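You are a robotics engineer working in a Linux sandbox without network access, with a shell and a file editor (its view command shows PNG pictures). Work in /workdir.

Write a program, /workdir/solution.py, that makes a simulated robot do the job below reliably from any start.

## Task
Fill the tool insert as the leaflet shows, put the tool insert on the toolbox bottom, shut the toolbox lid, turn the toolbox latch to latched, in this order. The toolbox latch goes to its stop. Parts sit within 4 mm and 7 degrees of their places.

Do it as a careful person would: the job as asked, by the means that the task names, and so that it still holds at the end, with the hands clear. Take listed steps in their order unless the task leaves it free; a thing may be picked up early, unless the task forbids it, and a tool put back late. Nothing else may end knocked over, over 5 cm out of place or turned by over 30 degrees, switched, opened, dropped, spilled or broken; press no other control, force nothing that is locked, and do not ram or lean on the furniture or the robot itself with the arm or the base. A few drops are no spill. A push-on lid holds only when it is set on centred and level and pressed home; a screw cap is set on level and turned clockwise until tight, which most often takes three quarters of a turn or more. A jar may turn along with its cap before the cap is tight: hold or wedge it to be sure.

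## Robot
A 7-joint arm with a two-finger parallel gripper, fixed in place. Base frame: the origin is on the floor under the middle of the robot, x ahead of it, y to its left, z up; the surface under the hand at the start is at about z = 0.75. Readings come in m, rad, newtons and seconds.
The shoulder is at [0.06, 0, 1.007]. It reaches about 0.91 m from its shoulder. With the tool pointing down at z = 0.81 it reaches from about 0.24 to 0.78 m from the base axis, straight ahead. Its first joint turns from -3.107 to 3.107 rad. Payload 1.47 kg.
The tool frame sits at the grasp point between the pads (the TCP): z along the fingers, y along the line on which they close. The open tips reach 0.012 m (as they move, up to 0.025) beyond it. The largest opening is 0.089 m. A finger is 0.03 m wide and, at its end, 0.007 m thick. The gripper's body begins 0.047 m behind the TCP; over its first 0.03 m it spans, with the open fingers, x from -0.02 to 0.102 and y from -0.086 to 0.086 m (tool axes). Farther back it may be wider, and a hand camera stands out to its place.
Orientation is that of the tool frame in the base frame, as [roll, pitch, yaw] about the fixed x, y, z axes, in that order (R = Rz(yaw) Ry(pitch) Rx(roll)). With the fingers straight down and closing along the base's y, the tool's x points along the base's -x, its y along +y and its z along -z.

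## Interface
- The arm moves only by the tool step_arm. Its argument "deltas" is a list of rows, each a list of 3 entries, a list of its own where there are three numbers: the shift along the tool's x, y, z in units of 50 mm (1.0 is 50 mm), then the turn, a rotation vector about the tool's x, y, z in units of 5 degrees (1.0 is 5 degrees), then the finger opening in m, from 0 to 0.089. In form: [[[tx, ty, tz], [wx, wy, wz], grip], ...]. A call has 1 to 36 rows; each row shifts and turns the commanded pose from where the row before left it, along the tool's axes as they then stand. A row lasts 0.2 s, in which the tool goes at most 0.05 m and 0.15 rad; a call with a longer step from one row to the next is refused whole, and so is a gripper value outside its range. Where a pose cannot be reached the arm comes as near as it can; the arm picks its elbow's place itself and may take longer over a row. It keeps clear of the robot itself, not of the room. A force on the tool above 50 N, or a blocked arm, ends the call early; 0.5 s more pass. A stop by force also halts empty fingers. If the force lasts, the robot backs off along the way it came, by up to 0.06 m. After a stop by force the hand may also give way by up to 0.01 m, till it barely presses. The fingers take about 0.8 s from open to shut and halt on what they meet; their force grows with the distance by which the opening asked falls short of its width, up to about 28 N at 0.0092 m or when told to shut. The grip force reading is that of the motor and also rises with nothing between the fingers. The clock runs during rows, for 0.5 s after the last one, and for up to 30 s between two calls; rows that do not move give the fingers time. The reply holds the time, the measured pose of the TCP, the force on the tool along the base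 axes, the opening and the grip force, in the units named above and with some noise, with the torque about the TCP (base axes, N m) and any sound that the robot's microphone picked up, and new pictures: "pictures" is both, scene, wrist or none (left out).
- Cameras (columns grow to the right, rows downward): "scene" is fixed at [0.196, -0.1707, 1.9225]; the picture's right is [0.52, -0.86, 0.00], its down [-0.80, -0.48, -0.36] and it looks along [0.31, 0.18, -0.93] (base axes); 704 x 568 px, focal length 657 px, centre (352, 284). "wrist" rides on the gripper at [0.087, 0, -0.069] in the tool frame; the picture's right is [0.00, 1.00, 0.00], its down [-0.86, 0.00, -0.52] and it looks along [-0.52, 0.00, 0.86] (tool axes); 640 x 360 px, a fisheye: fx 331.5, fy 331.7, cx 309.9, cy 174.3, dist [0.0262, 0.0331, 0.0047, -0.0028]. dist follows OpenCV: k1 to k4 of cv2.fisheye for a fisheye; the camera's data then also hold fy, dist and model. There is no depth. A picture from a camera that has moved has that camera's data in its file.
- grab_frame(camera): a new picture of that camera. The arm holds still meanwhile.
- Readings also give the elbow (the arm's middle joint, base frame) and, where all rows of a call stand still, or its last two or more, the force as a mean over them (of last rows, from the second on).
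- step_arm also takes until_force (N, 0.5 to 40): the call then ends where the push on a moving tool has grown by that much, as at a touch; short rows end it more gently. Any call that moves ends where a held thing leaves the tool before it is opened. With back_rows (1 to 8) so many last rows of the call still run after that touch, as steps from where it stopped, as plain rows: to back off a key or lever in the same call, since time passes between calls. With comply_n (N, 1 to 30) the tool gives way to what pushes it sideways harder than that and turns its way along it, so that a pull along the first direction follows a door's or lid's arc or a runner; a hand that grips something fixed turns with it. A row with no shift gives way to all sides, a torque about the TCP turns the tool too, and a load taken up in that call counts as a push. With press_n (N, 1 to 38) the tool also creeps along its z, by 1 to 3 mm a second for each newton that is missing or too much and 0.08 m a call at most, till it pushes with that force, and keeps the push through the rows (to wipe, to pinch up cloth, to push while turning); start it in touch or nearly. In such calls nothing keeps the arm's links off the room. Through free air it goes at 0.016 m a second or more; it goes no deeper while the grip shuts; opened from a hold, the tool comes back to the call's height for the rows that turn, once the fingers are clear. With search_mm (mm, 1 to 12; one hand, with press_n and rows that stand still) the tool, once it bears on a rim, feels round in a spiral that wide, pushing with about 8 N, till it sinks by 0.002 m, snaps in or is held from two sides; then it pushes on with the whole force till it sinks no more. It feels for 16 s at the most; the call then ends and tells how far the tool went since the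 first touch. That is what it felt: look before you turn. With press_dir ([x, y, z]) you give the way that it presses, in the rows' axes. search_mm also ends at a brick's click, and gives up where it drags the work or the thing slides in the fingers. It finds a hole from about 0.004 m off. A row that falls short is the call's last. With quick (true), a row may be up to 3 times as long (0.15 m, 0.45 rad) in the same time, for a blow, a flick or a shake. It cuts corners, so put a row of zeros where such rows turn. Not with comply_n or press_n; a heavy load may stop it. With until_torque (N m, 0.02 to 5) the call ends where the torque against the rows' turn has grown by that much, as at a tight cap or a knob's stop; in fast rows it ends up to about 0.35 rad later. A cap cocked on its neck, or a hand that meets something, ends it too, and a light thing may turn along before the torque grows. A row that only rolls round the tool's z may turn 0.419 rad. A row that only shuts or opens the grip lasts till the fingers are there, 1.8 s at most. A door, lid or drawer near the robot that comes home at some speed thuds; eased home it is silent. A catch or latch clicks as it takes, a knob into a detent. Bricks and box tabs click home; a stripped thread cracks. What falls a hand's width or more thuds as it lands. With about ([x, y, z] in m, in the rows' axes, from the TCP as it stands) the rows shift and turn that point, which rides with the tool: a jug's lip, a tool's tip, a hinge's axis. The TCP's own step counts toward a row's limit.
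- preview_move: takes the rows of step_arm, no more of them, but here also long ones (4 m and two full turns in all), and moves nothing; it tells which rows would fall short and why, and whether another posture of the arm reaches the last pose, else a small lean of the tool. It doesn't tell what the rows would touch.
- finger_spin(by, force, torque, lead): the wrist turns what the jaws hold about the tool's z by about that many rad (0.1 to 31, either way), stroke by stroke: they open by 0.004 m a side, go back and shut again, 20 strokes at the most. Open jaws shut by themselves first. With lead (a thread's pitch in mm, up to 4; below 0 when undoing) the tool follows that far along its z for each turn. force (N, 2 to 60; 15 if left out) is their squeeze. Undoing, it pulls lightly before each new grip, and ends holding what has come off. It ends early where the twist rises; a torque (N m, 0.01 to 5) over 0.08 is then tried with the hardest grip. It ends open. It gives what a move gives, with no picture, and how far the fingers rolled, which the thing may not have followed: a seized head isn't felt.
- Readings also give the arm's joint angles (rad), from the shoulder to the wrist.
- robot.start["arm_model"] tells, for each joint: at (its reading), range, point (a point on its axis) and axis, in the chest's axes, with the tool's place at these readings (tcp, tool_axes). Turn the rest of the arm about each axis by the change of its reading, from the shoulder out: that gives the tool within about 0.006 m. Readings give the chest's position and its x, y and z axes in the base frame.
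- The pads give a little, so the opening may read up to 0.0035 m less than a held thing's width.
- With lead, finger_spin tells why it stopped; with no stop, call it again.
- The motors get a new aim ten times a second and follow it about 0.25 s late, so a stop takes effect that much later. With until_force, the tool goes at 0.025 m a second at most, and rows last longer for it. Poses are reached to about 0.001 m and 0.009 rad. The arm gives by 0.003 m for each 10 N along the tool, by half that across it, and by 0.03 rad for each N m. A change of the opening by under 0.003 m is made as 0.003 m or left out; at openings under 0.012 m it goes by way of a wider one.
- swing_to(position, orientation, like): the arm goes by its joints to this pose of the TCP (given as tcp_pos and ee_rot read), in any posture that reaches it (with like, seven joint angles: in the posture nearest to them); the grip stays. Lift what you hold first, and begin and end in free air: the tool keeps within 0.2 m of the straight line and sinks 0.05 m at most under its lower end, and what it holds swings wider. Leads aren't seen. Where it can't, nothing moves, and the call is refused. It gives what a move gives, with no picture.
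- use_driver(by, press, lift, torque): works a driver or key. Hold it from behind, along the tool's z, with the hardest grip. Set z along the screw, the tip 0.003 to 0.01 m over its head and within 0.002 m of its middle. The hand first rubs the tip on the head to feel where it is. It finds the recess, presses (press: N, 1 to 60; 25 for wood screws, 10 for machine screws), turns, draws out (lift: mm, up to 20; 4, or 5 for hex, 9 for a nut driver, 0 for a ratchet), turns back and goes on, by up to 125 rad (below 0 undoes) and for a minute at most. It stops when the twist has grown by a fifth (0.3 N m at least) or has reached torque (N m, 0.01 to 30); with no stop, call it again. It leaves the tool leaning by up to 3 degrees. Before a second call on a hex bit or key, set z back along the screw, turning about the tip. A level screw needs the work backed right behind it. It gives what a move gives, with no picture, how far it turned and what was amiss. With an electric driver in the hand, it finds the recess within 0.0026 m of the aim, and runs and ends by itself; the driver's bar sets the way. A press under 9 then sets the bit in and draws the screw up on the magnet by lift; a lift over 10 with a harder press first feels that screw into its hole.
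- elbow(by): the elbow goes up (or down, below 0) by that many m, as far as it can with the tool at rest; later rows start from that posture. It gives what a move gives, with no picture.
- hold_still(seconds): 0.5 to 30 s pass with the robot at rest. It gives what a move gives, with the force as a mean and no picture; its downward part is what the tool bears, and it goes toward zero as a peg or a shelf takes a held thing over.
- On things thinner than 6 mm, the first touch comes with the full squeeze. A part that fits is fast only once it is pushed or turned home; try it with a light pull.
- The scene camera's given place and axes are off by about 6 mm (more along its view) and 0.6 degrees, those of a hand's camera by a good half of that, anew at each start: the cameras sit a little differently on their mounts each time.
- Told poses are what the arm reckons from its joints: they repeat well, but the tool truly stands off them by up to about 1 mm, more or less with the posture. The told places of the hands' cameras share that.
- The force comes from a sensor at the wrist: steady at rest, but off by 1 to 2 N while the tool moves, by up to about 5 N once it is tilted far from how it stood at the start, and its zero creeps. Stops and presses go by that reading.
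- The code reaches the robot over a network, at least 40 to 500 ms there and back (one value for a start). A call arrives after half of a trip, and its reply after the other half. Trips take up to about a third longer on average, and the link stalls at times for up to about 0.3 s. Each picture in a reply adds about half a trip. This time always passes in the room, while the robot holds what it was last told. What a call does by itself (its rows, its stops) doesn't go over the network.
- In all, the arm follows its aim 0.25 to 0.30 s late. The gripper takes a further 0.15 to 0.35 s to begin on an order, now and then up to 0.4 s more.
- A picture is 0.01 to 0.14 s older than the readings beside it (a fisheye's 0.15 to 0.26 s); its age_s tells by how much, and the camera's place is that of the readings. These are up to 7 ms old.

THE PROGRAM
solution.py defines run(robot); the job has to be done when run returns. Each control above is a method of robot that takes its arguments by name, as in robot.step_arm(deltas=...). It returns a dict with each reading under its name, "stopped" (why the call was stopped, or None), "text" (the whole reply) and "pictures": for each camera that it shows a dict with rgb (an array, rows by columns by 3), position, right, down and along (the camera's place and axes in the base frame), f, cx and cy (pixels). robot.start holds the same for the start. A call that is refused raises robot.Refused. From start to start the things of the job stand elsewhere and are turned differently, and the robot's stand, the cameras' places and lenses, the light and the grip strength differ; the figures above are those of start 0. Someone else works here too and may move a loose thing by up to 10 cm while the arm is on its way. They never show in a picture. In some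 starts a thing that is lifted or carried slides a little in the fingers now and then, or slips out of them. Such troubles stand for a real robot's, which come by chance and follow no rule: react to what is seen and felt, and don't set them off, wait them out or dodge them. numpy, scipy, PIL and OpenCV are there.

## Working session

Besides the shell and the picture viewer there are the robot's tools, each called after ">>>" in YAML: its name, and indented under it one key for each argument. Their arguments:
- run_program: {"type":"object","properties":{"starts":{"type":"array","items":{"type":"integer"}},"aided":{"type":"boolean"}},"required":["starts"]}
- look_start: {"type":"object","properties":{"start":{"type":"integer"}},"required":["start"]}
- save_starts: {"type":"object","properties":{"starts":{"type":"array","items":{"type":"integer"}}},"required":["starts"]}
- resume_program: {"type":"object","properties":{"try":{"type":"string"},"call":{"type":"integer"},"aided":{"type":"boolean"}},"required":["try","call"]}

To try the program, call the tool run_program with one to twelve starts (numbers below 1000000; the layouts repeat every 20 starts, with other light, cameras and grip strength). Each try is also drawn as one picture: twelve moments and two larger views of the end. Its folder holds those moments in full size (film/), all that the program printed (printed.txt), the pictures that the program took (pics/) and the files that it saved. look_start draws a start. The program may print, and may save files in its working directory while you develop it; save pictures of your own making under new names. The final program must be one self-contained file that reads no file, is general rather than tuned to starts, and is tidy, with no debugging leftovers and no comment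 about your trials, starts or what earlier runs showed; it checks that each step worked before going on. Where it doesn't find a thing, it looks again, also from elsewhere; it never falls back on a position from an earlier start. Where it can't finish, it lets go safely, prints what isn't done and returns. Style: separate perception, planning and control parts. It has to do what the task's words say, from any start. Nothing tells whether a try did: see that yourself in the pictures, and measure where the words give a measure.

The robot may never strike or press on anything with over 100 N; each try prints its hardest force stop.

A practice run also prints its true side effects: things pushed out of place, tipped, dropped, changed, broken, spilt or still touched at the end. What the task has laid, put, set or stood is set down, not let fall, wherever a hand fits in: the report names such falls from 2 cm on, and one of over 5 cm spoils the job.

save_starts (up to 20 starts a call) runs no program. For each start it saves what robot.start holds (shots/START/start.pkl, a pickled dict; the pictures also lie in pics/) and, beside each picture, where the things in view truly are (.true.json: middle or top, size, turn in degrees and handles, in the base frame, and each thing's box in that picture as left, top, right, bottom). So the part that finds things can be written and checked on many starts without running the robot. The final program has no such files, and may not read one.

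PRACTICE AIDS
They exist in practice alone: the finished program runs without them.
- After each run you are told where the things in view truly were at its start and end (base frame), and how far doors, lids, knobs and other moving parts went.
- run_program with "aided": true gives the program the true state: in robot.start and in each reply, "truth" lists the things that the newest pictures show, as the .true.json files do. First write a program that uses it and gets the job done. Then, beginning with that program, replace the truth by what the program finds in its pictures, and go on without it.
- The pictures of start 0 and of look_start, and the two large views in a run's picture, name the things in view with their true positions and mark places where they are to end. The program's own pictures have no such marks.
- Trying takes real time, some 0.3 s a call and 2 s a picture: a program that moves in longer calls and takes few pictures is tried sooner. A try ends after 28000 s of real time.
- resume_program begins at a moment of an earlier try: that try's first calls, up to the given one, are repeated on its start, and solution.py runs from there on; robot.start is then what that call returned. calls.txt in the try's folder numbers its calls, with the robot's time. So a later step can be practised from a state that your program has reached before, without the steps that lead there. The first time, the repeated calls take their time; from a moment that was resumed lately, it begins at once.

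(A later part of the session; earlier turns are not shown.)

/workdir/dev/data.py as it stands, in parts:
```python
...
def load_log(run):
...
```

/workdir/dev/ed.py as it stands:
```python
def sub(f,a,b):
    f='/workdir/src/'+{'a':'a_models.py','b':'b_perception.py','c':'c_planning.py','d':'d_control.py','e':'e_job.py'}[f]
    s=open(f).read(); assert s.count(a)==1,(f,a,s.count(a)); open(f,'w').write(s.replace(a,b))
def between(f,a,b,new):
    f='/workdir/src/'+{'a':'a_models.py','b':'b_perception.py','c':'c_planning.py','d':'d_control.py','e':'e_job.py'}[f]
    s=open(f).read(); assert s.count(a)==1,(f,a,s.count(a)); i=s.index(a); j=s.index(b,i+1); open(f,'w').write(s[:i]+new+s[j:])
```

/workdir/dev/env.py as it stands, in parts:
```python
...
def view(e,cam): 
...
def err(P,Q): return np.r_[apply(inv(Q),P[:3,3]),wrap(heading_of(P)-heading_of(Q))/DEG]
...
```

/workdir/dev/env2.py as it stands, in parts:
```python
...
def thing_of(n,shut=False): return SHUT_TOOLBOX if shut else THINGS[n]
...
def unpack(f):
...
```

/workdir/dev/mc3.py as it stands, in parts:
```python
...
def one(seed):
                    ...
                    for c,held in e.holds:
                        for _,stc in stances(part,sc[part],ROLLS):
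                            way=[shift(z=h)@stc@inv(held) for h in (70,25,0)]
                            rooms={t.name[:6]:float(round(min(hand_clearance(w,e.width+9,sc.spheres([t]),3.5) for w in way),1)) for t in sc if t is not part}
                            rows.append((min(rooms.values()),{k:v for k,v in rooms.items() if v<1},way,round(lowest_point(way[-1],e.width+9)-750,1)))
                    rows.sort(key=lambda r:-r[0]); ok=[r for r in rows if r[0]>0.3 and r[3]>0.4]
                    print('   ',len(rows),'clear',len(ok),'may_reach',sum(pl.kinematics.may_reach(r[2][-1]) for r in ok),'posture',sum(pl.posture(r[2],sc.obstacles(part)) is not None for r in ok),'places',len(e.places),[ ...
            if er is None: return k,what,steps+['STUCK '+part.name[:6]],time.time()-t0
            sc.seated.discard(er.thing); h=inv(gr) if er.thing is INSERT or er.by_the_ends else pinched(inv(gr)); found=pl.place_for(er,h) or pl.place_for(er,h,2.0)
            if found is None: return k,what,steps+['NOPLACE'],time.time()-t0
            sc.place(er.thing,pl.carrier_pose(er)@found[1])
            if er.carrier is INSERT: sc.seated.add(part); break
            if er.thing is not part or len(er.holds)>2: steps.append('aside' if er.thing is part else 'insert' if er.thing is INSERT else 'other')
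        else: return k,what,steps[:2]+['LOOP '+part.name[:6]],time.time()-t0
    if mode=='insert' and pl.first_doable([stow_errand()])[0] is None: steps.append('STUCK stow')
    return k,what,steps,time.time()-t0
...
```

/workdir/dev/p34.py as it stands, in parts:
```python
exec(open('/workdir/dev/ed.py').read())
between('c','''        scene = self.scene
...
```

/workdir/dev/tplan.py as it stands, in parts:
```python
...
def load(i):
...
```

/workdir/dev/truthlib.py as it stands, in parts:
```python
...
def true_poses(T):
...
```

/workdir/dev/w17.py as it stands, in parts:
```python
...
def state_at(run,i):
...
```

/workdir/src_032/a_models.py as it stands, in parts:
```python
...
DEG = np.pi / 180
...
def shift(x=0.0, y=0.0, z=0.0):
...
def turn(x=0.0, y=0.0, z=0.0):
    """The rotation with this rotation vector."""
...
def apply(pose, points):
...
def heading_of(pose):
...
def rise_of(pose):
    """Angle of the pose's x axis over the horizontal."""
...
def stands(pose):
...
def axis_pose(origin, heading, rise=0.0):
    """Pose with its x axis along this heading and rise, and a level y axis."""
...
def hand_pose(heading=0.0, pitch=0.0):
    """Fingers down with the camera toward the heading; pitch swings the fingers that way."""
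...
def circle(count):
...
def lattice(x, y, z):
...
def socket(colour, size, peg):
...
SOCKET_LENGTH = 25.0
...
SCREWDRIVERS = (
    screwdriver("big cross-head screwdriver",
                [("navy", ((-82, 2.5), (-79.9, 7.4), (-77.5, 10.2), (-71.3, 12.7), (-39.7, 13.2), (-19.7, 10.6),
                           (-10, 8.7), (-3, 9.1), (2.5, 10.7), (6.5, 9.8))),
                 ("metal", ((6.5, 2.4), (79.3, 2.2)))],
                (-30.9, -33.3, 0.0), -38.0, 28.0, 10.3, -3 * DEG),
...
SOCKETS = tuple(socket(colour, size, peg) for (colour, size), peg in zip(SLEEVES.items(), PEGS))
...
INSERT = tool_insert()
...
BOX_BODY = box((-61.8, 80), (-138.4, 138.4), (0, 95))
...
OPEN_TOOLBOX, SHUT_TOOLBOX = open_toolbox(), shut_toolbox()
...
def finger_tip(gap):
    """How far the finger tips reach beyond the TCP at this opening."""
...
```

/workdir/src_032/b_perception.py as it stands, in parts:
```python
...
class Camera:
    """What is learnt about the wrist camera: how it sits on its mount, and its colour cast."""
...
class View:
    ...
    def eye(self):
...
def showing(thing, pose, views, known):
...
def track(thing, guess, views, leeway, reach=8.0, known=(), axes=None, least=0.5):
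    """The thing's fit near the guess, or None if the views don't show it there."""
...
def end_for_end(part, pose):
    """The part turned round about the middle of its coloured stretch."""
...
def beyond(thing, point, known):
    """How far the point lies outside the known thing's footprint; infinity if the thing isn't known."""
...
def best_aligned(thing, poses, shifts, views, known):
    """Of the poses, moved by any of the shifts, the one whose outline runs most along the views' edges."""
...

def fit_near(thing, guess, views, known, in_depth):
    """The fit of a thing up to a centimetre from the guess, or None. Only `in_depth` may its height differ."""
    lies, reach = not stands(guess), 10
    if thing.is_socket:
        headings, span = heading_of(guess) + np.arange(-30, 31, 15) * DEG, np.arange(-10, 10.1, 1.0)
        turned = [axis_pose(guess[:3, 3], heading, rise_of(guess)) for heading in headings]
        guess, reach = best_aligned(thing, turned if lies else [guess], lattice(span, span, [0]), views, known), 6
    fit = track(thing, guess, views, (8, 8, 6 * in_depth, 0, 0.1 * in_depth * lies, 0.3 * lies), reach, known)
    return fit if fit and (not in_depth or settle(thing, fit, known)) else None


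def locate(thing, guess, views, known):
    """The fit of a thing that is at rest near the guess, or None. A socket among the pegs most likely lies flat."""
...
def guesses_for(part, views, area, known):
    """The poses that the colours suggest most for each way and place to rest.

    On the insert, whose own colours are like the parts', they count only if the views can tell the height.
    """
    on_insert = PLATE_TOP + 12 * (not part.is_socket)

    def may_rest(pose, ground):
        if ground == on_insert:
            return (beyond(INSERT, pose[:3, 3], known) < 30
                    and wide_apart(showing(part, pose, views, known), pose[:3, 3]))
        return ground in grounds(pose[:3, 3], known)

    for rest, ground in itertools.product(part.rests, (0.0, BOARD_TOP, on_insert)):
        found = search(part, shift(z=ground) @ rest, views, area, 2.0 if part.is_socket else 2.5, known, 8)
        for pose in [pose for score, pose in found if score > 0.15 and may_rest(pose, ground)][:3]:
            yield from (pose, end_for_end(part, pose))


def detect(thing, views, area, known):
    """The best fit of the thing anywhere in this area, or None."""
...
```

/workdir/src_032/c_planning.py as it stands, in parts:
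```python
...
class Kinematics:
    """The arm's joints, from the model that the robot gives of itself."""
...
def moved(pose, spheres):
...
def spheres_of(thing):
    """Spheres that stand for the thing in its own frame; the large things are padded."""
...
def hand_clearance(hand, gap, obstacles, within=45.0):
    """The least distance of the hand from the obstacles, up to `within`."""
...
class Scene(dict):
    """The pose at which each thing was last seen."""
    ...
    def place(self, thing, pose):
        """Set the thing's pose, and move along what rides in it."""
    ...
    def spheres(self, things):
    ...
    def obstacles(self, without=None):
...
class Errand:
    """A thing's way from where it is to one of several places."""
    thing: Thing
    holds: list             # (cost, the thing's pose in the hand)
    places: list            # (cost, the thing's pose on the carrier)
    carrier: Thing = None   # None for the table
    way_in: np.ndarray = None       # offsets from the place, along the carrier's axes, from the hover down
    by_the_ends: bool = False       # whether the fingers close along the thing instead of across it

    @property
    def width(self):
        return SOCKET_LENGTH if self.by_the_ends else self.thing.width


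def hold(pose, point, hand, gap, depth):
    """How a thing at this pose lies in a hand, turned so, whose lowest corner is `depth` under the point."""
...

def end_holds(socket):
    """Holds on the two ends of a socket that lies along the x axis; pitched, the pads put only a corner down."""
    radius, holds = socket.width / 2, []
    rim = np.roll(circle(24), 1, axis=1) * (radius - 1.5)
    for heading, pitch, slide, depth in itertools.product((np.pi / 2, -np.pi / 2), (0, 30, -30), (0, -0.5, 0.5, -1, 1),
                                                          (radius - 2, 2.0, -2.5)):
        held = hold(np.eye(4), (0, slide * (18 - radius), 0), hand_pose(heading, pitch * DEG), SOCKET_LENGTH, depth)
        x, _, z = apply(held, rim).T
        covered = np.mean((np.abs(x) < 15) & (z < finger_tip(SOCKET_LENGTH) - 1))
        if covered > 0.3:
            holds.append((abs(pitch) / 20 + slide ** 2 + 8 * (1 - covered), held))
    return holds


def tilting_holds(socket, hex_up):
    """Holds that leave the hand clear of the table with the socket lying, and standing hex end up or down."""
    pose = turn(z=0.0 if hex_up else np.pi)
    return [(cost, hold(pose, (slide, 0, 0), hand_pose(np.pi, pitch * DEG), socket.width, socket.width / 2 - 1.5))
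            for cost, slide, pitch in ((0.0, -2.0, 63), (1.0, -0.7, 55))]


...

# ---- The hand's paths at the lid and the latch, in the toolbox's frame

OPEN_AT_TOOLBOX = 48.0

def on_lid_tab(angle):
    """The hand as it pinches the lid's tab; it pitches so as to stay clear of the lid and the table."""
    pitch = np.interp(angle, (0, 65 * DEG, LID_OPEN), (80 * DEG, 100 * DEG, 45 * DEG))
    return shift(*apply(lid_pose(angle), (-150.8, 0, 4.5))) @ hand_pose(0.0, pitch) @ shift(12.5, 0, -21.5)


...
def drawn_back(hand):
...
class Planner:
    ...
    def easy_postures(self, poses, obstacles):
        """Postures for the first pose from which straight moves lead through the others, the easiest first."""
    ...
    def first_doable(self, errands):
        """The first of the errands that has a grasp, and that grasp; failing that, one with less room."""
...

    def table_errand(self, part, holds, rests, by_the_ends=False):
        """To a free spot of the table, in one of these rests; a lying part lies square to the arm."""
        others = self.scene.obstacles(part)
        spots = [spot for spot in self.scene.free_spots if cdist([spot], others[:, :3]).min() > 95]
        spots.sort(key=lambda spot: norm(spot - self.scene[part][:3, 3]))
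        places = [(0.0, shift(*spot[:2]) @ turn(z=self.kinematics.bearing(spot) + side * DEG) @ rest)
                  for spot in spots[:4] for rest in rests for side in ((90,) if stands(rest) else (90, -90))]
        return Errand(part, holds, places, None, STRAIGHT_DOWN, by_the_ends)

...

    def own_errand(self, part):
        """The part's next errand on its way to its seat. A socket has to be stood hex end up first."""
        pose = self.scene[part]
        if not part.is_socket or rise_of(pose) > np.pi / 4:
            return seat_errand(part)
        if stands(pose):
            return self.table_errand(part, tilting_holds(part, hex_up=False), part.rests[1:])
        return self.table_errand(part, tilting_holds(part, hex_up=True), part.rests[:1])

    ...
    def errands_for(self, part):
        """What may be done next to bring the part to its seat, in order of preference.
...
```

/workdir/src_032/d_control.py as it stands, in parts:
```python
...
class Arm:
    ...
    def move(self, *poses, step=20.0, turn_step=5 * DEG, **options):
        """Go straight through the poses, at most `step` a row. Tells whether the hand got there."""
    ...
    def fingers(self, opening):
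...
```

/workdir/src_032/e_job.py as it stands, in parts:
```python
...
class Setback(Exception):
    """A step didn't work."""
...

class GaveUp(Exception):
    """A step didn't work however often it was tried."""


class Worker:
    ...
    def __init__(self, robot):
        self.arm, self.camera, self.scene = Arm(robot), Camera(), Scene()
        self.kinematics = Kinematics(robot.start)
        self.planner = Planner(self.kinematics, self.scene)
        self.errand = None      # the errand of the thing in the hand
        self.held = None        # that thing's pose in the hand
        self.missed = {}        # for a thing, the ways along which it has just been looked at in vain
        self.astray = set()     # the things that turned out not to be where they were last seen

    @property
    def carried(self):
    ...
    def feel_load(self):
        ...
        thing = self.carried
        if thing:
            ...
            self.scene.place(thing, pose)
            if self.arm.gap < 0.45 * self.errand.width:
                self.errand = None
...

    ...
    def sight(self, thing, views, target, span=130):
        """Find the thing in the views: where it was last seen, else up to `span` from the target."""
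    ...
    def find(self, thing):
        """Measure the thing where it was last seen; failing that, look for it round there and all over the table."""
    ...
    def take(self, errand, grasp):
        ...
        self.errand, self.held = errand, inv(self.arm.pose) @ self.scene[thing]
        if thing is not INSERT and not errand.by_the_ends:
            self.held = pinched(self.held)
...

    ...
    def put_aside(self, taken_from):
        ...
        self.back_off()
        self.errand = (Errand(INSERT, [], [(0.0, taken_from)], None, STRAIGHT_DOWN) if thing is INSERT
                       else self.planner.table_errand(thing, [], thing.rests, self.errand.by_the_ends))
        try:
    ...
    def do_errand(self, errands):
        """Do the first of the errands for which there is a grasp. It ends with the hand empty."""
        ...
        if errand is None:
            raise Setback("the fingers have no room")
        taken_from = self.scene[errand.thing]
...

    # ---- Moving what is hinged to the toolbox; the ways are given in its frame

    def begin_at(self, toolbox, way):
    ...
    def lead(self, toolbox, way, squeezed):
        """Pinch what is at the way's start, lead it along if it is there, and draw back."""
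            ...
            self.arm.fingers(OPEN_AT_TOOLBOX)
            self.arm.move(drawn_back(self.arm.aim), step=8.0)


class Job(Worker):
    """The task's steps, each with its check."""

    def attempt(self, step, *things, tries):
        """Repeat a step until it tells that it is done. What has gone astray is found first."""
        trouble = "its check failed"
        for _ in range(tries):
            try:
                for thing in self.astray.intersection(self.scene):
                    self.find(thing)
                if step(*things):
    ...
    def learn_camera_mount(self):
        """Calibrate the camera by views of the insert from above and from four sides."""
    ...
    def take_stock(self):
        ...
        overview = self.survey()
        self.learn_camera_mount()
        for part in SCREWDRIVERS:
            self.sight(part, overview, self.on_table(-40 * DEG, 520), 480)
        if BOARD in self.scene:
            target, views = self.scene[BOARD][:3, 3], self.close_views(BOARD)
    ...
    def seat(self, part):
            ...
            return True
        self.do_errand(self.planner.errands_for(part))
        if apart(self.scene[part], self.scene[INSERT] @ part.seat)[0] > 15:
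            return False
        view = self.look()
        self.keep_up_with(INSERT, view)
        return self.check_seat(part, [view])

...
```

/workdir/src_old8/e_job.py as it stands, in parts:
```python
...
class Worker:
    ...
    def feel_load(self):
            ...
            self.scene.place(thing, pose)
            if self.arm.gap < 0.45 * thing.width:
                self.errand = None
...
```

```bash
cd /workdir; export OMP_NUM_THREADS=1 OPENBLAS_NUM_THREADS=1; python - <<'E' 2>&1 | cut -c1-200 | tail -3
exec(open('/workdir/dev/ed.py').read())
# --- heading search for sockets lying among the pegs
between('b','''def fit_near(''','''    fit = track(thing, guess, views, (8, 8''','''def align_socket(socket, guess, views, known, spread):
    """The guess, shifted and, if it lies, turned by up to `spread` degrees, onto the views' edges."""
    sides, span = [0] if stands(guess) else range(-spread, spread + 1, 15), np.arange(-10, 10.1, 1.0)
    turned = [axis_pose(guess[:3, 3], heading_of(guess) + side * DEG, rise_of(guess)) for side in sides]
    return best_aligned(socket, turned, lattice(span, span, [0]), views, known)


def fit_near(thing, guess, views, known, in_depth):
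    """The fit of a thing up to a centimetre from the guess, or None. Only `in_depth` may its height differ."""
    lies, reach = not stands(guess), 10
    if thing.is_socket:
        guess, reach = align_socket(thing, guess, views, known, 30), 6
''')
sub('b','''[:3]:
            yield from (pose, end_for_end(part, pose))
''','''[:3]:
            if part.is_socket and ground == on_insert:
                pose = align_socket(part, pose, views, known, 90)
            yield from (pose, end_for_end(part, pose))
''')
sub('b','''    On the insert, whose own colours are like the parts', they count only if the views can tell the height.
''','''    On the insert, whose own colours are like the parts', they count only if the views can tell the height,
    and they don't tell which way a socket lies.
''')
E
sed -i 's/^        fit=locate(th,true.*/        t0=time.time(); fit=detect(th,V,f["area"],known); print("   detect",fit and (fit.pose[:3,3],round(heading_of(fit.pose)\/DEG),np.round(fit.support,2)),round(time.time()-t0,1))/' /tmp/d.py; cat > /tmp/d.py <<'E'
exec(open('/workdir/dev/env2.py').read())
L=load_log('033_start202')
for e in L[275:385]:
    for f in e.get('detects',[]):
        if f['thing']!='purple socket' or len(f['views'])<2: continue
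        f['L']=L; th,V,known=unpack(f)
        t0=time.time(); fit=detect(th,V,f["area"],known); print(e['i'],"   detect",fit and (fit.pose[:3,3],round(heading_of(fit.pose)/DEG),np.round(fit.support,2)),round(time.time()-t0,1))
E
python /tmp/d.py 2>&1 | cut -c1-200 | tail; cat dev/stress.py dev/resume.py
```

```text
281    detect (array([508.2 , 135.63, 762.  ]), -64, array([0.75, 0.84])) 6.7
308    detect None 2.0
334    detect (array([508.61, 136.02, 762.  ]), -65, array([0.86, 0.82])) 8.2
361    detect (array([508.23, 135.56, 762.  ]), -64, array([0.78, 0.85])) 6.5
384    detect (array([508.38, 136.03, 762.  ]), -65, array([0.91, 0.83])) 6.9

# ---- dev stress: let parts go near their seats, and bias the in-hand estimate of sockets
_S={}
def _plan(self):
    if not _S:
        rng=_S['rng']=np.random.default_rng(int(1e4*np.abs(self.arm.joints).sum()))
        order=list(rng.permutation(6))
        _S['drop']={SOCKETS[order[0]],SOCKETS[order[1]],SCREWDRIVERS[rng.integers(4)]}
        _S['bias']={SOCKETS[k]:rng.uniform(1.5,3)*circle(12)[rng.integers(12)] for k in order[2:4]}
    return _S['rng']
_put=Worker.put
def put(self):
    rng=_plan(self); thing=self.carried
    if thing in _S['drop'] and self.errand.carrier is INSERT:
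        _S['drop'].discard(thing)
        found=self.planner.place_for(self.errand,self.held,give=2.0)
        if found:
            hand=self.planner.way_to_place(self.errand,found[1],self.held)[0]
            hand=shift(*hand[:3,3])@shift(*rng.normal(0,14,2),8)@turn(z=rng.normal(0,0.2))@frame(hand[:3,:3])
            joints=self.planner.posture([hand],self.scene.obstacles(thing))
            if joints is not None:
                self.travel(hand,joints); dbg('DROP',thing.name)
                self.arm.opening=self.errand.width+6
                self.arm.move(shift(*rng.normal(0,8,2))@self.arm.aim,step=3.0); self.arm.fingers(self.errand.width+6); self.arm.fingers(0); self.feel_load()
    return _put(self)
Worker.put=put
_set_down=Worker.set_down
def set_down(self,hand):
    if self.errand.carrier is INSERT and self.carried in _S['bias']:
        dbg('  dab',self.carried.name,_S['bias'][self.carried]); hand=shift(*_S['bias'][self.carried])@hand
    return _set_down(self,hand)
Worker.set_down=set_down
_let_go=Worker.let_go
def let_go(self):
    _S['bias'].pop(self.carried,None); return _let_go(self)
Worker.let_go=let_go

# ---- dev resume
def run(robot):
    import glob, pickle
    s=robot.start; hit=None
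    for f in sorted(glob.glob('/workdir/runs/0*/log.pkl'))[::-1]:
        L=pickle.load(open(f,'rb'))
        if L[0]['r']['t']>1: continue
        near=[e for e in L if 'state' in e and 't' in e['r'] and norm(np.array(e['r']['tcp_pos'])-s['tcp_pos'])<0.002 and norm(np.array(e['r']['joint angles'])-s['joint angles'])<0.03]
        if near: hit=min(near,key=lambda e:abs(e['r']['t']-s['t'])); break
    st=hit['state']; dbg('resume',f,st['step'],hit['r']['t'],s['t'])
    robot.start.update({k:L[0]['r'][k] for k in ('arm_model','chest axes','chest position')})
    job=Job(robot); T={t.name:t for t in (*PARTS,INSERT,BOARD,LEAFLET,OPEN_TOOLBOX)}; T['toolbox']=OPEN_TOOLBOX
    job.camera.mount,job.camera.gains=st['mount'],st['gains']
    for n,shut,p in st['known']: job.scene[SHUT_TOOLBOX if shut else T[n]]=p
    job.scene.seated={T[n] for n in st['seated']}; job.scene.free_spots=st['spots']; job.arm.opening=st['opening']
    order=['take_stock','fill_insert','stow_insert','shut_lid','turn_latch']
    for n in order[:order.index(st['step'].replace('seat','fill_insert'))]: setattr(job,n,lambda:True)
    job.run()
```

```bash
cd /workdir; export OMP_NUM_THREADS=1 OPENBLAS_NUM_THREADS=1; python - <<'E' 2>&1 | cut -c1-200 | tail -3
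exec(open('/workdir/dev/ed.py').read())
sub('e','''        self.arm.fingers(0)
        if not errand.width - 5.5 < self.arm.gap < errand.width + 2:
''','''        if thing is not INSERT and not stands(self.scene[thing]):
            self.arm.move(shift(z=-2) @ self.arm.aim, step=0.6, until_force=3.5)    # as deep as the table allows
        self.arm.fingers(0)
        if not thing.width - 3 < self.arm.gap < errand.width + 2:
''')
sub('e','if thing is not INSERT and not errand.by_the_ends:','if thing is not INSERT and errand.span is None:')
sub('e','self.arm.gap < 0.45 * self.errand.width','self.arm.gap < 0.45 * thing.width')
sub('e','thing.rests, self.errand.by_the_ends)','thing.rests, self.errand.span)')
sub('c','''    by_the_ends: bool = False       # whether the fingers close along the thing instead of across it
''','''    span: float = None      # how wide the thing is between the fingers if they don't close straight across it
''')
sub('c','return SOCKET_LENGTH if self.by_the_ends else self.thing.width','return self.span or self.thing.width')
between('c','def end_holds(','def tilting_holds(','''def end_holds(socket, skew):
    """Holds on the two ends of a socket that lies along the x axis, closing at this angle to it, and their span."""
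    radius, holds = socket.width / 2, []
    span = SOCKET_LENGTH * np.cos(skew) + socket.width * abs(np.sin(skew))
    rims = np.vstack([np.roll(circle(24), 1, axis=1) * (radius - 1) + (x, 0, 0) for x in (-12.5, 12.5)])
    for side, pitch, slide, depth in itertools.product((1, -1), (0, 20, -20, 35, -35), (0, -0.5, 0.5, -1, 1),
                                                       (radius - 2, 2.0, -2.5)):
        hand = hand_pose(side * np.pi / 2 + skew, pitch * DEG)
        held = hold(np.eye(4), apply(turn(z=skew), (0, slide * (18 - radius), 0)), hand, span, depth)
        x, y, z = apply(held, rims).T
        on_pads = (np.abs(x) < 15) & (z < finger_tip(span) - 1)
        covered = min(on_pads[pad * y > np.abs(y).max() - 1.5].mean() for pad in (1, -1))
        if covered > (0.65 if skew else 0.3):
            holds.append((abs(pitch) / 20 + slide ** 2 + 8 * (1 - covered), held))
    return holds, span


''')
sub('c','rests, by_the_ends=False):','rests, span=None):')
sub('c','STRAIGHT_DOWN, by_the_ends)','STRAIGHT_DOWN, span)')
sub('c','''            if thing.is_socket:
                yield self.table_errand(thing, end_holds(thing), thing.rests[-1:], by_the_ends=True)
''','''            for skew in (0, 25, -25, 50, -50) if thing.is_socket else ():
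                holds, span = end_holds(thing, skew * DEG)
                yield self.table_errand(thing, holds, thing.rests[-1:], span)
''')
E
sed -i 's/er.by_the_ends/er.span/g; s/e.by_the_ends/e.span/g' dev/*.py; sed -n 50,80p dev/mc3.py | cut -c1-220
cat > /tmp/d.py <<'E'
__name__='x'
exec(open('/workdir/dev/w17.py').read())
for s in (SOCKETS[2],SOCKETS[3]):
    print([(len(end_holds(s,k*DEG)[0]),round(end_holds(s,k*DEG)[1],1)) for k in (0,25,-25,50,-50)])
import glob
E=[]
for r in sorted(glob.glob('/workdir/runs/02[6-8]_*')):
    L=load_log(r[14:]); st=[e['state'] for e in L if 'state' in e][0]
    p=[p for n,s,p in st['known'] if 'toolbox' in n][0]; T=true_poses(L[0]['truth']).get(OPEN_TOOLBOX)
    if T is not None: E.append(err(p,T)[[0,1,3]])
E=np.array(E); print(len(E),E.mean(0),E.std(0),np.abs(E).max(0))
pl,L=state_at('033_start202',259); sc=pl.scene; part=SOCKETS[4]
for y in (-190,-175,-165,-157):
  out=[]
  for h in range(0,180,30):
    sc[part]=sc[OPEN_TOOLBOX]@shift(-12,y,-750)@turn(z=h*DEG)@part.rests[-1]
    t0=time.time(); er,gr=pl.first_doable(pl.errands_for(part))
    out.append(er and (er.thing.name[:3],er.span and round(er.span),round(hand_clearance(sc[er.thing]@gr,er.width+9,sc.obstacles(er.thing)),1),round(time.time()-t0)))
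  print(y,out,flush=True)
E
timeout 560 python /tmp/d.py 2>&1 | cut -c1-300 | sed 's/np.float64//g' | tail
```

```text
                        for _,stc in stances(part,sc[part],ROLLS):
                            way=[shift(z=h)@stc@inv(held) for h in (70,25,0)]
                            rooms={t.name[:6]:float(round(min(hand_clearance(w,e.width+9,sc.spheres([t]),3.5) for w in way),1)) for t in sc if t is not part}
                            rows.append((min(rooms.values()),{k:v for k,v in rooms.items() if v<1},way,round(lowest_point(way[-1],e.width+9)-750,1)))
                    rows.sort(key=lambda r:-r[0]); ok=[r for r in rows if r[0]>0.3 and r[3]>0.4]
                    print('   ',len(rows),'clear',len(ok),'may_reach',sum(pl.kinematics.may_reach(r[2][-1]) for r in ok),'posture',sum(pl.posture(r[2],sc.obstacles(part)) is not None for r in ok),'places',len(e.places),[
            if er is None: return k,what,steps+['STUCK '+part.name[:6]],time.time()-t0
            sc.seated.discard(er.thing); h=inv(gr) if er.thing is INSERT or er.span else pinched(inv(gr)); found=pl.place_for(er,h) or pl.place_for(er,h,2.0)
            if found is None: return k,what,steps+['NOPLACE'],time.time()-t0
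            sc.place(er.thing,pl.carrier_pose(er)@found[1])
            if er.carrier is INSERT: sc.seated.add(part); break
            if er.thing is not part or len(er.holds)>2: steps.append('aside' if er.thing is part else 'insert' if er.thing is INSERT else 'other')
        else: return k,what,steps[:2]+['LOOP '+part.name[:6]],time.time()-t0
    if mode=='insert' and pl.first_doable([stow_errand()])[0] is None: steps.append('STUCK stow')
    return k,what,steps,time.time()-t0
with mp.Pool(int(os.environ.get('J',2))) as P: R=P.map(one,eval(sys.argv[1]) if ',' in sys.argv[1] else range(int(sys.argv[1])),1)
print(len(keys),'layouts',dict(collections.Counter(' '.join(r[2]) for r in R)))
print('time max %.0f mean %.1f'%(max(r[3] for r in R),np.mean([r[3] for r in R])))
print('; '.join('#%d L%d %s %s'%(i,r[0],r[1],r[2][-1]) for i,r in enumerate(R) if r[2] and r[2][-1][0].isupper()))
[(48, (25.0)), (18, (27.7)), (18, (27.7)), (6, (25.3)), (6, (25.3))]
[(78, (25.0)), (14, (30.3)), (14, (30.3)), (14, (29.9)), (14, (29.9))]
30 [-0.81  2.18  0.33] [4.73 6.73 2.17] [ 9.22 14.24  4.  ]
-190 [('pur', 25, (3.6), 2), ('pur', None, (1.6), 1), ('pur', None, (6.0), 1), ('pur', None, (3.4), 1), ('pur', None, (7.6), 1), ('pur', None, (1.0), 1)]
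-175 [('pur', 25, (6.1), 2), ('pur', 25, (5.6), 2), ('pur', None, (5.3), 1), ('pur', None, (2.5), 1), ('pur', None, (6.9), 1), ('pur', 25, (4.9), 2)]
-165 [('pur', 25, (3.5), 2), ('pur', 25, (-2.0), 8), ('pur', None, (0.8), 7), ('pur', None, (3.5), 1), ('pur', None, (2.8), 1), ('pur', 25, (-3.9), 8)]
-157 [('pur', 25, (1.4), 2), None, ('pur', None, (-4.5), 7), ('pur', None, (1.5), 1), None, None]
```

```bash
cd /workdir; export OMP_NUM_THREADS=1 OPENBLAS_NUM_THREADS=1; cp src_032/c_planning.py src/c_planning.py; sed -i 's/er.span/er.by_the_ends/g' dev/*.py; python - <<'E' 2>&1 | cut -c1-200 | tail -3
exec(open('/workdir/dev/ed.py').read())
sub('e','if thing is not INSERT and errand.span is None:','if thing is not INSERT and not errand.by_the_ends:')
sub('e','thing.rests, self.errand.span)','thing.rests, self.errand.by_the_ends)')
sub('c','''    for heading, pitch, slide, depth in itertools.product((np.pi / 2, -np.pi / 2), (0, 30, -30), (0, -0.5, 0.5, -1, 1),
                                                          (radius - 2, 2.0, -2.5)):
''','''    for heading, pitch, slide, depth in itertools.product((np.pi / 2, -np.pi / 2), (0, 20, -20, 35, -35),
                                                          (0, -0.5, 0.5, -1, 1), (radius - 2, 2.0, -2.5)):
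''')
E
cat > /tmp/d.py <<'E'
exec(open('/workdir/dev/env2.py').read())
import glob
E=[]
for r in sorted(glob.glob('/workdir/runs/02[6-8]_*')):
    L=load_log(r[14:]); st=[e['state'] for e in L if 'state' in e][0]
    p=[p for n,s,p in st['known'] if 'toolbox' in n][0]; T=true_poses(L[0]['truth']).get(OPEN_TOOLBOX)
    if T is None: continue
    cam=Camera(); cam.mount=st['mount']; cam.gains=st['gains']
    V=[view(e,cam) for e in L if 'file' in e and e['tag'].startswith('survey')][-4:]
    K=[(thing_of(n,s),q) for n,s,q in st['known'] if 'toolbox' not in n]
    t0=time.time(); f=locate(OPEN_TOOLBOX,p,V,K)
    print(r[14:],len(showing(OPEN_TOOLBOX,p,V,K)),err(p,T)[[0,1,3]].round(),f and (err(f.pose,T)[[0,1,3]].round(1),np.round(f.support,2),round(f.colour,2)))
E
timeout 560 python /tmp/d.py 2>&1 | cut -c1-200 | sed 's/np.float64//g; s/array//g' | tail -32
```

```text
026_start119 2 [-9. 12. -0.] (([-3.7,  2.7, -0.4]), ([0.7 , 0.93]), (0.72))
026_start120 2 [-3.  7.  1.] (([-1.5,  1.3,  0.2]), ([0.87, 0.96]), (0.97))
026_start122 2 [-3. -6.  1.] (([0.4, 1.8, 0.2]), ([0.77, 0.92]), (0.74))
026_start126 2 [-1. 11.  3.] (([2.4, 1.8, 0. ]), ([0.92, 0.71]), (0.95))
026_start129 3 [-7. -6.  1.] (([-0.5, -0.4, -0.4]), ([0.77, 0.93, 0.77]), (0.69))
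026_start130 2 [ 8. 10.  3.] (([4.4, 2.5, 0. ]), ([0.93, 0.94]), (0.85))
026_start133 2 [-3. -0.  4.] (([ 1. ,  0.7, -0.5]), ([0.82, 0.87]), (0.85))
026_start134 2 [ 1. -3. -2.] (([ 3.8,  1.6, -0.7]), ([0.92, 0.87]), (0.95))
026_start136 2 [-1.  4. -4.] (([-1.6,  3.3, -0.3]), ([0.83, 0.89]), (0.97))
026_start137 2 [4. 4. 0.] (([ 2. ,  2.8, -0.4]), ([0.92, 0.72]), (0.91))
026_start87 3 [ 5.  1. -1.] (([4.1, 1.3, 0. ]), ([0.94, 0.96, 0.95]), (0.81))
026_start88 2 [ 4.  0. -1.] (([-0. , -0.9,  0.1]), ([0.89, 0.7 ]), (0.92))
027_start143 2 [ 2.  3. -1.] (([ 1.6,  1. , -0.5]), ([0.88, 0.91]), (0.95))
027_start146 2 [-1. -7. -3.] (([ 2.4,  1.6, -0.1]), ([0.92, 0.83]), (0.94))
027_start147 2 [-2. -2. -1.] (([2.1, 1.3, 0.1]), ([0.84, 0.97]), (0.91))
027_start149 2 [-4.  5.  1.] (([-1.2,  0.8, -0.6]), ([0.78, 1.  ]), (0.84))
027_start153 2 [-4.  8.  4.] (([-1. ,  3.8, -0.3]), ([0.87, 0.98]), (0.86))
027_start154 2 [ 1. -3. -2.] (([ 0.1,  2.2, -0.5]), ([0.91, 0.87]), (0.92))
027_start159 2 [ 7. 14. -0.] (([ 3.4,  2.1, -1. ]), ([0.92, 0.92]), (0.88))
028_start147 2 [-7. 13. -1.] (([-0.4,  2.3, -0.1]), ([0.75, 0.97]), (0.92))
028_start160 2 [-3.  6. -2.] (([-0.8,  0.5, -0. ]), ([0.87, 0.99]), (0.73))
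028_start162 2 [-5.  2. -2.] (([-0.4,  1.9, -0.3]), ([0.84, 0.85]), (0.83))
028_start166 2 [ 2. -0.  3.] (([ 1.7,  1.2, -0.1]), ([0.92, 0.73]), (0.96))
028_start169 3 [ 0. -2.  4.] (([-0.1,  0.2, -0.2]), ([0.82, 0.97, 0.83]), (0.83))
028_start171 2 [ -3. -11.  -0.] (([-1.2,  0.5,  0.4]), ([0.83, 0.99]), (0.92))
028_start173 2 [5. 8. 4.] (([ 1.5,  1.9, -0.4]), ([0.82, 0.96]), (0.92))
028_start174 2 [  2. -11.   1.] (([ 0.4,  0.1, -0.3]), ([0.93, 0.76]), (0.94))
028_start176 2 [ 7. -4. -1.] (([ 1.5,  3.1, -0.9]), ([0.81, 0.97]), (0.91))
028_start178 2 [-9.  8.  1.] (([-1.6,  2.5,  0.2]), ([0.86, 0.84]), (0.86))
028_start179 2 [-8.  4. -0.] (([ 1.3,  0.4, -0.5]), ([0.97, 0.96]), (0.9))
```

```bash
cd /workdir; export OMP_NUM_THREADS=1 OPENBLAS_NUM_THREADS=1; python - <<'E' 2>&1 | cut -c1-200 | tail -3
exec(open('/workdir/dev/ed.py').read())
sub('e','''        self.learn_camera_mount()
        for part in SCREWDRIVERS:
''','''        self.learn_camera_mount()
        self.sight(OPEN_TOOLBOX, overview, self.scene[OPEN_TOOLBOX][:3, 3], span=0)
        for part in SCREWDRIVERS:
''')
sub('c','''# ---- The hand's paths at the lid and the latch, in the toolbox's frame
''','''# ---- The hand's paths at the toolbox, in its frame
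''')
sub('c','''def on_lid_tab(angle):
''','''def rim_drag(point):
    """The pinch on the rim that drags the toolbox 32 mm away from this point by its end wall or its front."""
    side = np.copysign(1.0, point[1])
    if abs(point[1]) - BOX_BODY[1, 1] > BOX_BODY[0, 0] - point[0]:
        pinch, way = shift(-15, side * 134.5, 103) @ hand_pose(0.0), np.array([0, -side, 0])
    else:
        pinch, way = shift(-56.5, side * 50, 103) @ hand_pose(side * np.pi / 2), np.array([1, 0, 0])
    return [shift(*distance * way) @ pinch for distance in range(0, 33, 2)]


def on_lid_tab(angle):
''')
sub('c','''    def own_errand(self, part):
''','''    def toolbox_drag(self, part):
        """The way that drags the toolbox off a part beside it, or None if that is of no use or knocks something."""
        pose = self.scene[OPEN_TOOLBOX]
        way = rim_drag(apply(inv(pose), self.scene[part][:3, 3]))
        after = moved(pose @ way[-1] @ inv(way[0]), spheres_of(OPEN_TOOLBOX))
        others = self.scene.spheres(set(self.scene) - {OPEN_TOOLBOX, part})
        is_beside = 0 < beyond(OPEN_TOOLBOX, self.scene[part][:3, 3], self.scene.known()) + 20 < 80
        return way if is_beside and cdist(after[:, :3], others[:, :3]).min() > 10 else None

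    def own_errand(self, part):
''')
sub('e','''class GaveUp(''','''class NoRoom(Setback):
    """The fingers can't get at a thing."""


class GaveUp(''')
sub('e','raise Setback("the fingers have no room")','raise NoRoom("the fingers have no room")')
sub('e','''        self.astray = set()     # the things that turned out not to be where they were last seen
''','''        self.astray = set()     # the things that turned out not to be where they were last seen
        self.toolbox_dragged = False
''')
sub('e','''    # ---- Moving what is hinged to the toolbox; the ways are given in its frame
''','''    # ---- Moving the toolbox and what is hinged to it; the ways are given in its frame
''')
sub('e','''            self.arm.move(drawn_back(self.arm.aim), step=8.0)

''','''            self.arm.move(drawn_back(self.arm.aim), step=8.0)

    def drag_toolbox_off(self, part):
        """Make room for a part that has come to lie by the toolbox; only once, so that the box stays near its place."""
        way = not self.toolbox_dragged and self.planner.toolbox_drag(part)
        if way:
            self.find(OPEN_TOOLBOX)
            self.toolbox_dragged = True
            self.astray.add(OPEN_TOOLBOX)
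            self.lead(OPEN_TOOLBOX, way, 0)
            self.scene[OPEN_TOOLBOX] = self.scene[OPEN_TOOLBOX] @ way[-1] @ inv(way[0])

''')
sub('e','''        self.do_errand(self.planner.errands_for(part))
''','''        try:
            self.do_errand(self.planner.errands_for(part))
        except NoRoom:
            self.drag_toolbox_off(part)
            raise
''')
E
cat > /tmp/d.py <<'E'
exec(open('/workdir/dev/env2.py').read())
import pickle
D=pickle.load(open('/workdir/dev/states.pkl','rb'))
for k in sorted(D):
    start,known,spots=D[k]; sc=Scene()
    for nm,s,p in known: sc[thing_of(nm,s)]=p
    pl=Planner(Kinematics(start),sc); part=SOCKETS[4]; out=[]
    for x,y in ((-12,-140),(40,-150),(-70,-100),(-65,60),(0,150),(-125,0)):
        sc[part]=sc[OPEN_TOOLBOX]@shift(x,y,-750)@part.rests[-1]
        way=pl.toolbox_drag(part)
        if way is None: out.append('-'); continue
        poses=[sc[OPEN_TOOLBOX]@h for h in [drawn_back(way[0]),*way,drawn_back(way[-1])]]
        obs=sc.obstacles(OPEN_TOOLBOX)
        out.append('%d/%d'%(len(pl.easy_postures(poses,obs)),min(hand_clearance(p,48,obs) for p in poses)))
    print(k,out)
E
timeout 560 python /tmp/d.py 2>&1 | cut -c1-200 | tail -32
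```

```text
0 ['7/45', '7/45', '-', '-', '7/45', '-']
1 ['7/45', '7/45', '-', '-', '0/45', '-']
2 ['7/45', '7/45', '-', '-', '0/45', '-']
3 ['7/45', '7/45', '-', '-', '7/45', '-']
4 ['7/45', '7/45', '-', '-', '0/45', '-']
5 ['7/45', '7/45', '-', '-', '7/45', '-']
6 ['7/45', '7/45', '-', '-', '7/45', '-']
7 ['7/45', '7/45', '-', '-', '-', '-']
8 ['7/45', '7/45', '-', '-', '7/45', '-']
9 ['7/45', '7/45', '-', '-', '0/45', '-']
10 ['7/45', '7/45', '-', '-', '0/45', '-']
11 ['7/45', '7/45', '-', '-', '-', '-']
12 ['7/45', '7/45', '-', '-', '0/45', '-']
13 ['7/45', '7/45', '-', '-', '7/45', '-']
14 ['7/45', '7/45', '-', '-', '-', '-']
15 ['7/45', '7/45', '-', '-', '7/45', '-']
16 ['7/45', '7/45', '-', '-', '-', '-']
17 ['7/45', '7/45', '-', '-', '7/45', '-']
18 ['7/45', '7/45', '-', '-', '7/45', '-']
19 ['7/45', '7/45', '-', '-', '7/45', '-']
```

```bash
cd /workdir; ls src dev | head -120; grep -n "is_beside\|def rim_drag\|def toolbox_drag\|NoRoom\|drag_toolbox_off\|def beyond\|def box_distance\|OPEN_TOOLBOX\|BOX_BODY" src/*.py | cut -c1-200
```

```text
dev:
S.pkl
b2.py
b3.py
build.sh
bundle.py
bundle2.py
bx.py
c1.py
cal1.py
cal10.npy
cal2.py
cal3.py
cal4.py
cal5.py
cal9.npy
cam.py
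data.py
e1.py
e2.py
e3.py
e4.py
e5.py
ed.py
env.py
env2.py
final.sh
final_032.py
flow.sh
g1.py
h1.py
hooks.py
k1.py
k2.py
kin_test.py
ku.py
l1.py
l2.py
l3.py
l4.py
l5.py
l6.py
la1.py
lay.py
lib0.py
lib1.py
lt.py
mc.py
mc2.py
mc3.py
mont.py
moves.py
o1.txt
ov.py
p1.py
p2.py
p31.py
p32.py
p33.py
p34.py
pl.sh
rec.py
refine.py
resume.py
sdcases.pkl
seats.py
seats2.py
see.py
slides.py
st1.py
states.pkl
stress.py
sv.py
t1.py
t2.py
t3.py
t4.py
t5.py
t6.py
t7.py
t8.py
t9.py
tplan.py
tplan2.py
tplan3.py
tr.py
truthlib.py
u1.py
u10.py
u11.py
u12.py
u13.py
u2.py
u3.py
u4.py
u5.py
u6.py
u7.py
u8.py
u9.py
v9.py
var1.py
var2.py
var3.py
w1.py
w10.py
w11.py
w12.py
w13.py
w14.py
w15.py
w16.py
w17.py
w18.py
w19.py
w2.py
w20.py
w21.py
w22.py
w23.py
src/a_models.py:296:BOX_BODY = box((-61.8, 80), (-138.4, 138.4), (0, 95))
src/a_models.py:345:OPEN_TOOLBOX, SHUT_TOOLBOX = open_toolbox(), shut_toolbox()
src/b_perception.py:353:def beyond(thing, point, known):
src/c_planning.py:126:    is_open = thing is OPEN_TOOLBOX
src/c_planning.py:127:    points = [box_surface(BOX_BODY, 20.0, (0, 1)), apply(lid_pose(LID_OPEN * is_open), box_surface(LID_BODY, 20.0)),
src/c_planning.py:132:def box_distance(points, boxes):
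src/c_planning.py:300:    return Errand(INSERT, handle_holds(), places, OPEN_TOOLBOX, PAST_THE_TRAY)
src/c_planning.py:308:def rim_drag(point):
src/c_planning.py:311:    if abs(point[1]) - BOX_BODY[1, 1] > BOX_BODY[0, 0] - point[0]:
src/c_planning.py:457:        if thing is OPEN_TOOLBOX:
src/c_planning.py:593:    def toolbox_drag(self, part):
src/c_planning.py:595:        pose = self.scene[OPEN_TOOLBOX]
src/c_planning.py:597:        after = moved(pose @ way[-1] @ inv(way[0]), spheres_of(OPEN_TOOLBOX))
src/c_planning.py:598:        others = self.scene.spheres(set(self.scene) - {OPEN_TOOLBOX, part})
src/c_planning.py:599:        is_beside = 0 < beyond(OPEN_TOOLBOX, self.scene[part][:3, 3], self.scene.known()) + 20 < 80
src/c_planning.py:600:        return way if is_beside and cdist(after[:, :3], others[:, :3]).min() > 10 else None
src/e_job.py:13:class NoRoom(Setback):
src/e_job.py:270:                if not (self.carried and tries_left) or self.errand.carrier is OPEN_TOOLBOX:
src/e_job.py:296:            raise NoRoom("the fingers have no room")
src/e_job.py:333:    def drag_toolbox_off(self, part):
src/e_job.py:337:            self.find(OPEN_TOOLBOX)
src/e_job.py:339:            self.astray.add(OPEN_TOOLBOX)
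src/e_job.py:340:            self.lead(OPEN_TOOLBOX, way, 0)
src/e_job.py:341:            self.scene[OPEN_TOOLBOX] = self.scene[OPEN_TOOLBOX] @ way[-1] @ inv(way[0])
src/e_job.py:373:            for thing, cell in ((OPEN_TOOLBOX, 8), (LEAFLET, 8), (INSERT, 4), (BOARD, 4)):
src/e_job.py:377:            if INSERT in self.scene and OPEN_TOOLBOX in self.scene:
src/e_job.py:400:        self.sight(OPEN_TOOLBOX, overview, self.scene[OPEN_TOOLBOX][:3, 3], span=0)
src/e_job.py:442:        except NoRoom:
src/e_job.py:443:            self.drag_toolbox_off(part)
src/e_job.py:466:        return norm(apply(inv(self.scene[OPEN_TOOLBOX]), self.scene[INSERT][:3, 3])[:2]) < 8
src/e_job.py:472:            view = self.look_at(target, 260, heading_of(self.scene[OPEN_TOOLBOX]) + side * DEG, (31, 25, 38))
src/e_job.py:480:        self.find(OPEN_TOOLBOX)
src/e_job.py:488:        self.scene[SHUT_TOOLBOX] = self.scene.pop(OPEN_TOOLBOX)
src/e_job.py:490:            self.scene[OPEN_TOOLBOX] = self.scene.pop(SHUT_TOOLBOX)
src/e_job.py:494:        self.find(OPEN_TOOLBOX)
src/e_job.py:496:            self.lead(OPEN_TOOLBOX, lid_arc(), 31)
```

```bash
cd /workdir; cat /tmp/d.py; cat dev/resume.py; cat dev/build.sh; cat dev/final.sh
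```

```text
exec(open('/workdir/dev/env2.py').read())
import pickle
D=pickle.load(open('/workdir/dev/states.pkl','rb'))
for k in sorted(D):
    start,known,spots=D[k]; sc=Scene()
    for nm,s,p in known: sc[thing_of(nm,s)]=p
    pl=Planner(Kinematics(start),sc); part=SOCKETS[4]; out=[]
    for x,y in ((-12,-140),(40,-150),(-70,-100),(-65,60),(0,150),(-125,0)):
        sc[part]=sc[OPEN_TOOLBOX]@shift(x,y,-750)@part.rests[-1]
        way=pl.toolbox_drag(part)
        if way is None: out.append('-'); continue
        poses=[sc[OPEN_TOOLBOX]@h for h in [drawn_back(way[0]),*way,drawn_back(way[-1])]]
        obs=sc.obstacles(OPEN_TOOLBOX)
        out.append('%d/%d'%(len(pl.easy_postures(poses,obs)),min(hand_clearance(p,48,obs) for p in poses)))
    print(k,out)

# ---- dev resume
def run(robot):
    import glob, pickle
    s=robot.start; hit=None
    for f in sorted(glob.glob('/workdir/runs/0*/log.pkl'))[::-1]:
        L=pickle.load(open(f,'rb'))
        if L[0]['r']['t']>1: continue
        near=[e for e in L if 'state' in e and 't' in e['r'] and norm(np.array(e['r']['tcp_pos'])-s['tcp_pos'])<0.002 and norm(np.array(e['r']['joint angles'])-s['joint angles'])<0.03]
        if near: hit=min(near,key=lambda e:abs(e['r']['t']-s['t'])); break
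    st=hit['state']; dbg('resume',f,st['step'],hit['r']['t'],s['t'])
    robot.start.update({k:L[0]['r'][k] for k in ('arm_model','chest axes','chest position')})
    job=Job(robot); T={t.name:t for t in (*PARTS,INSERT,BOARD,LEAFLET,OPEN_TOOLBOX)}; T['toolbox']=OPEN_TOOLBOX
    job.camera.mount,job.camera.gains=st['mount'],st['gains']
    for n,shut,p in st['known']: job.scene[SHUT_TOOLBOX if shut else T[n]]=p
    job.scene.seated={T[n] for n in st['seated']}; job.scene.free_spots=st['spots']; job.arm.opening=st['opening']
    order=['take_stock','fill_insert','stow_insert','shut_lid','turn_latch']
    for n in order[:order.index(st['step'].replace('seat','fill_insert'))]: setattr(job,n,lambda:True)
    job.run()
#!/bin/bash
# build.sh [extra.py] : dev build with recorder
cd /workdir; cat src/a_models.py src/b_perception.py src/c_planning.py src/d_control.py src/e_job.py dev/hooks.py "$@" dev/rec.py > solution.py; python -c "import solution"
#!/bin/bash
cd /workdir; cat src/a_models.py src/b_perception.py src/c_planning.py src/d_control.py src/e_job.py > solution.py; python -c "import solution"; awk 'length>120{print FNR": "length}' solution.py; md5sum solution.py
```

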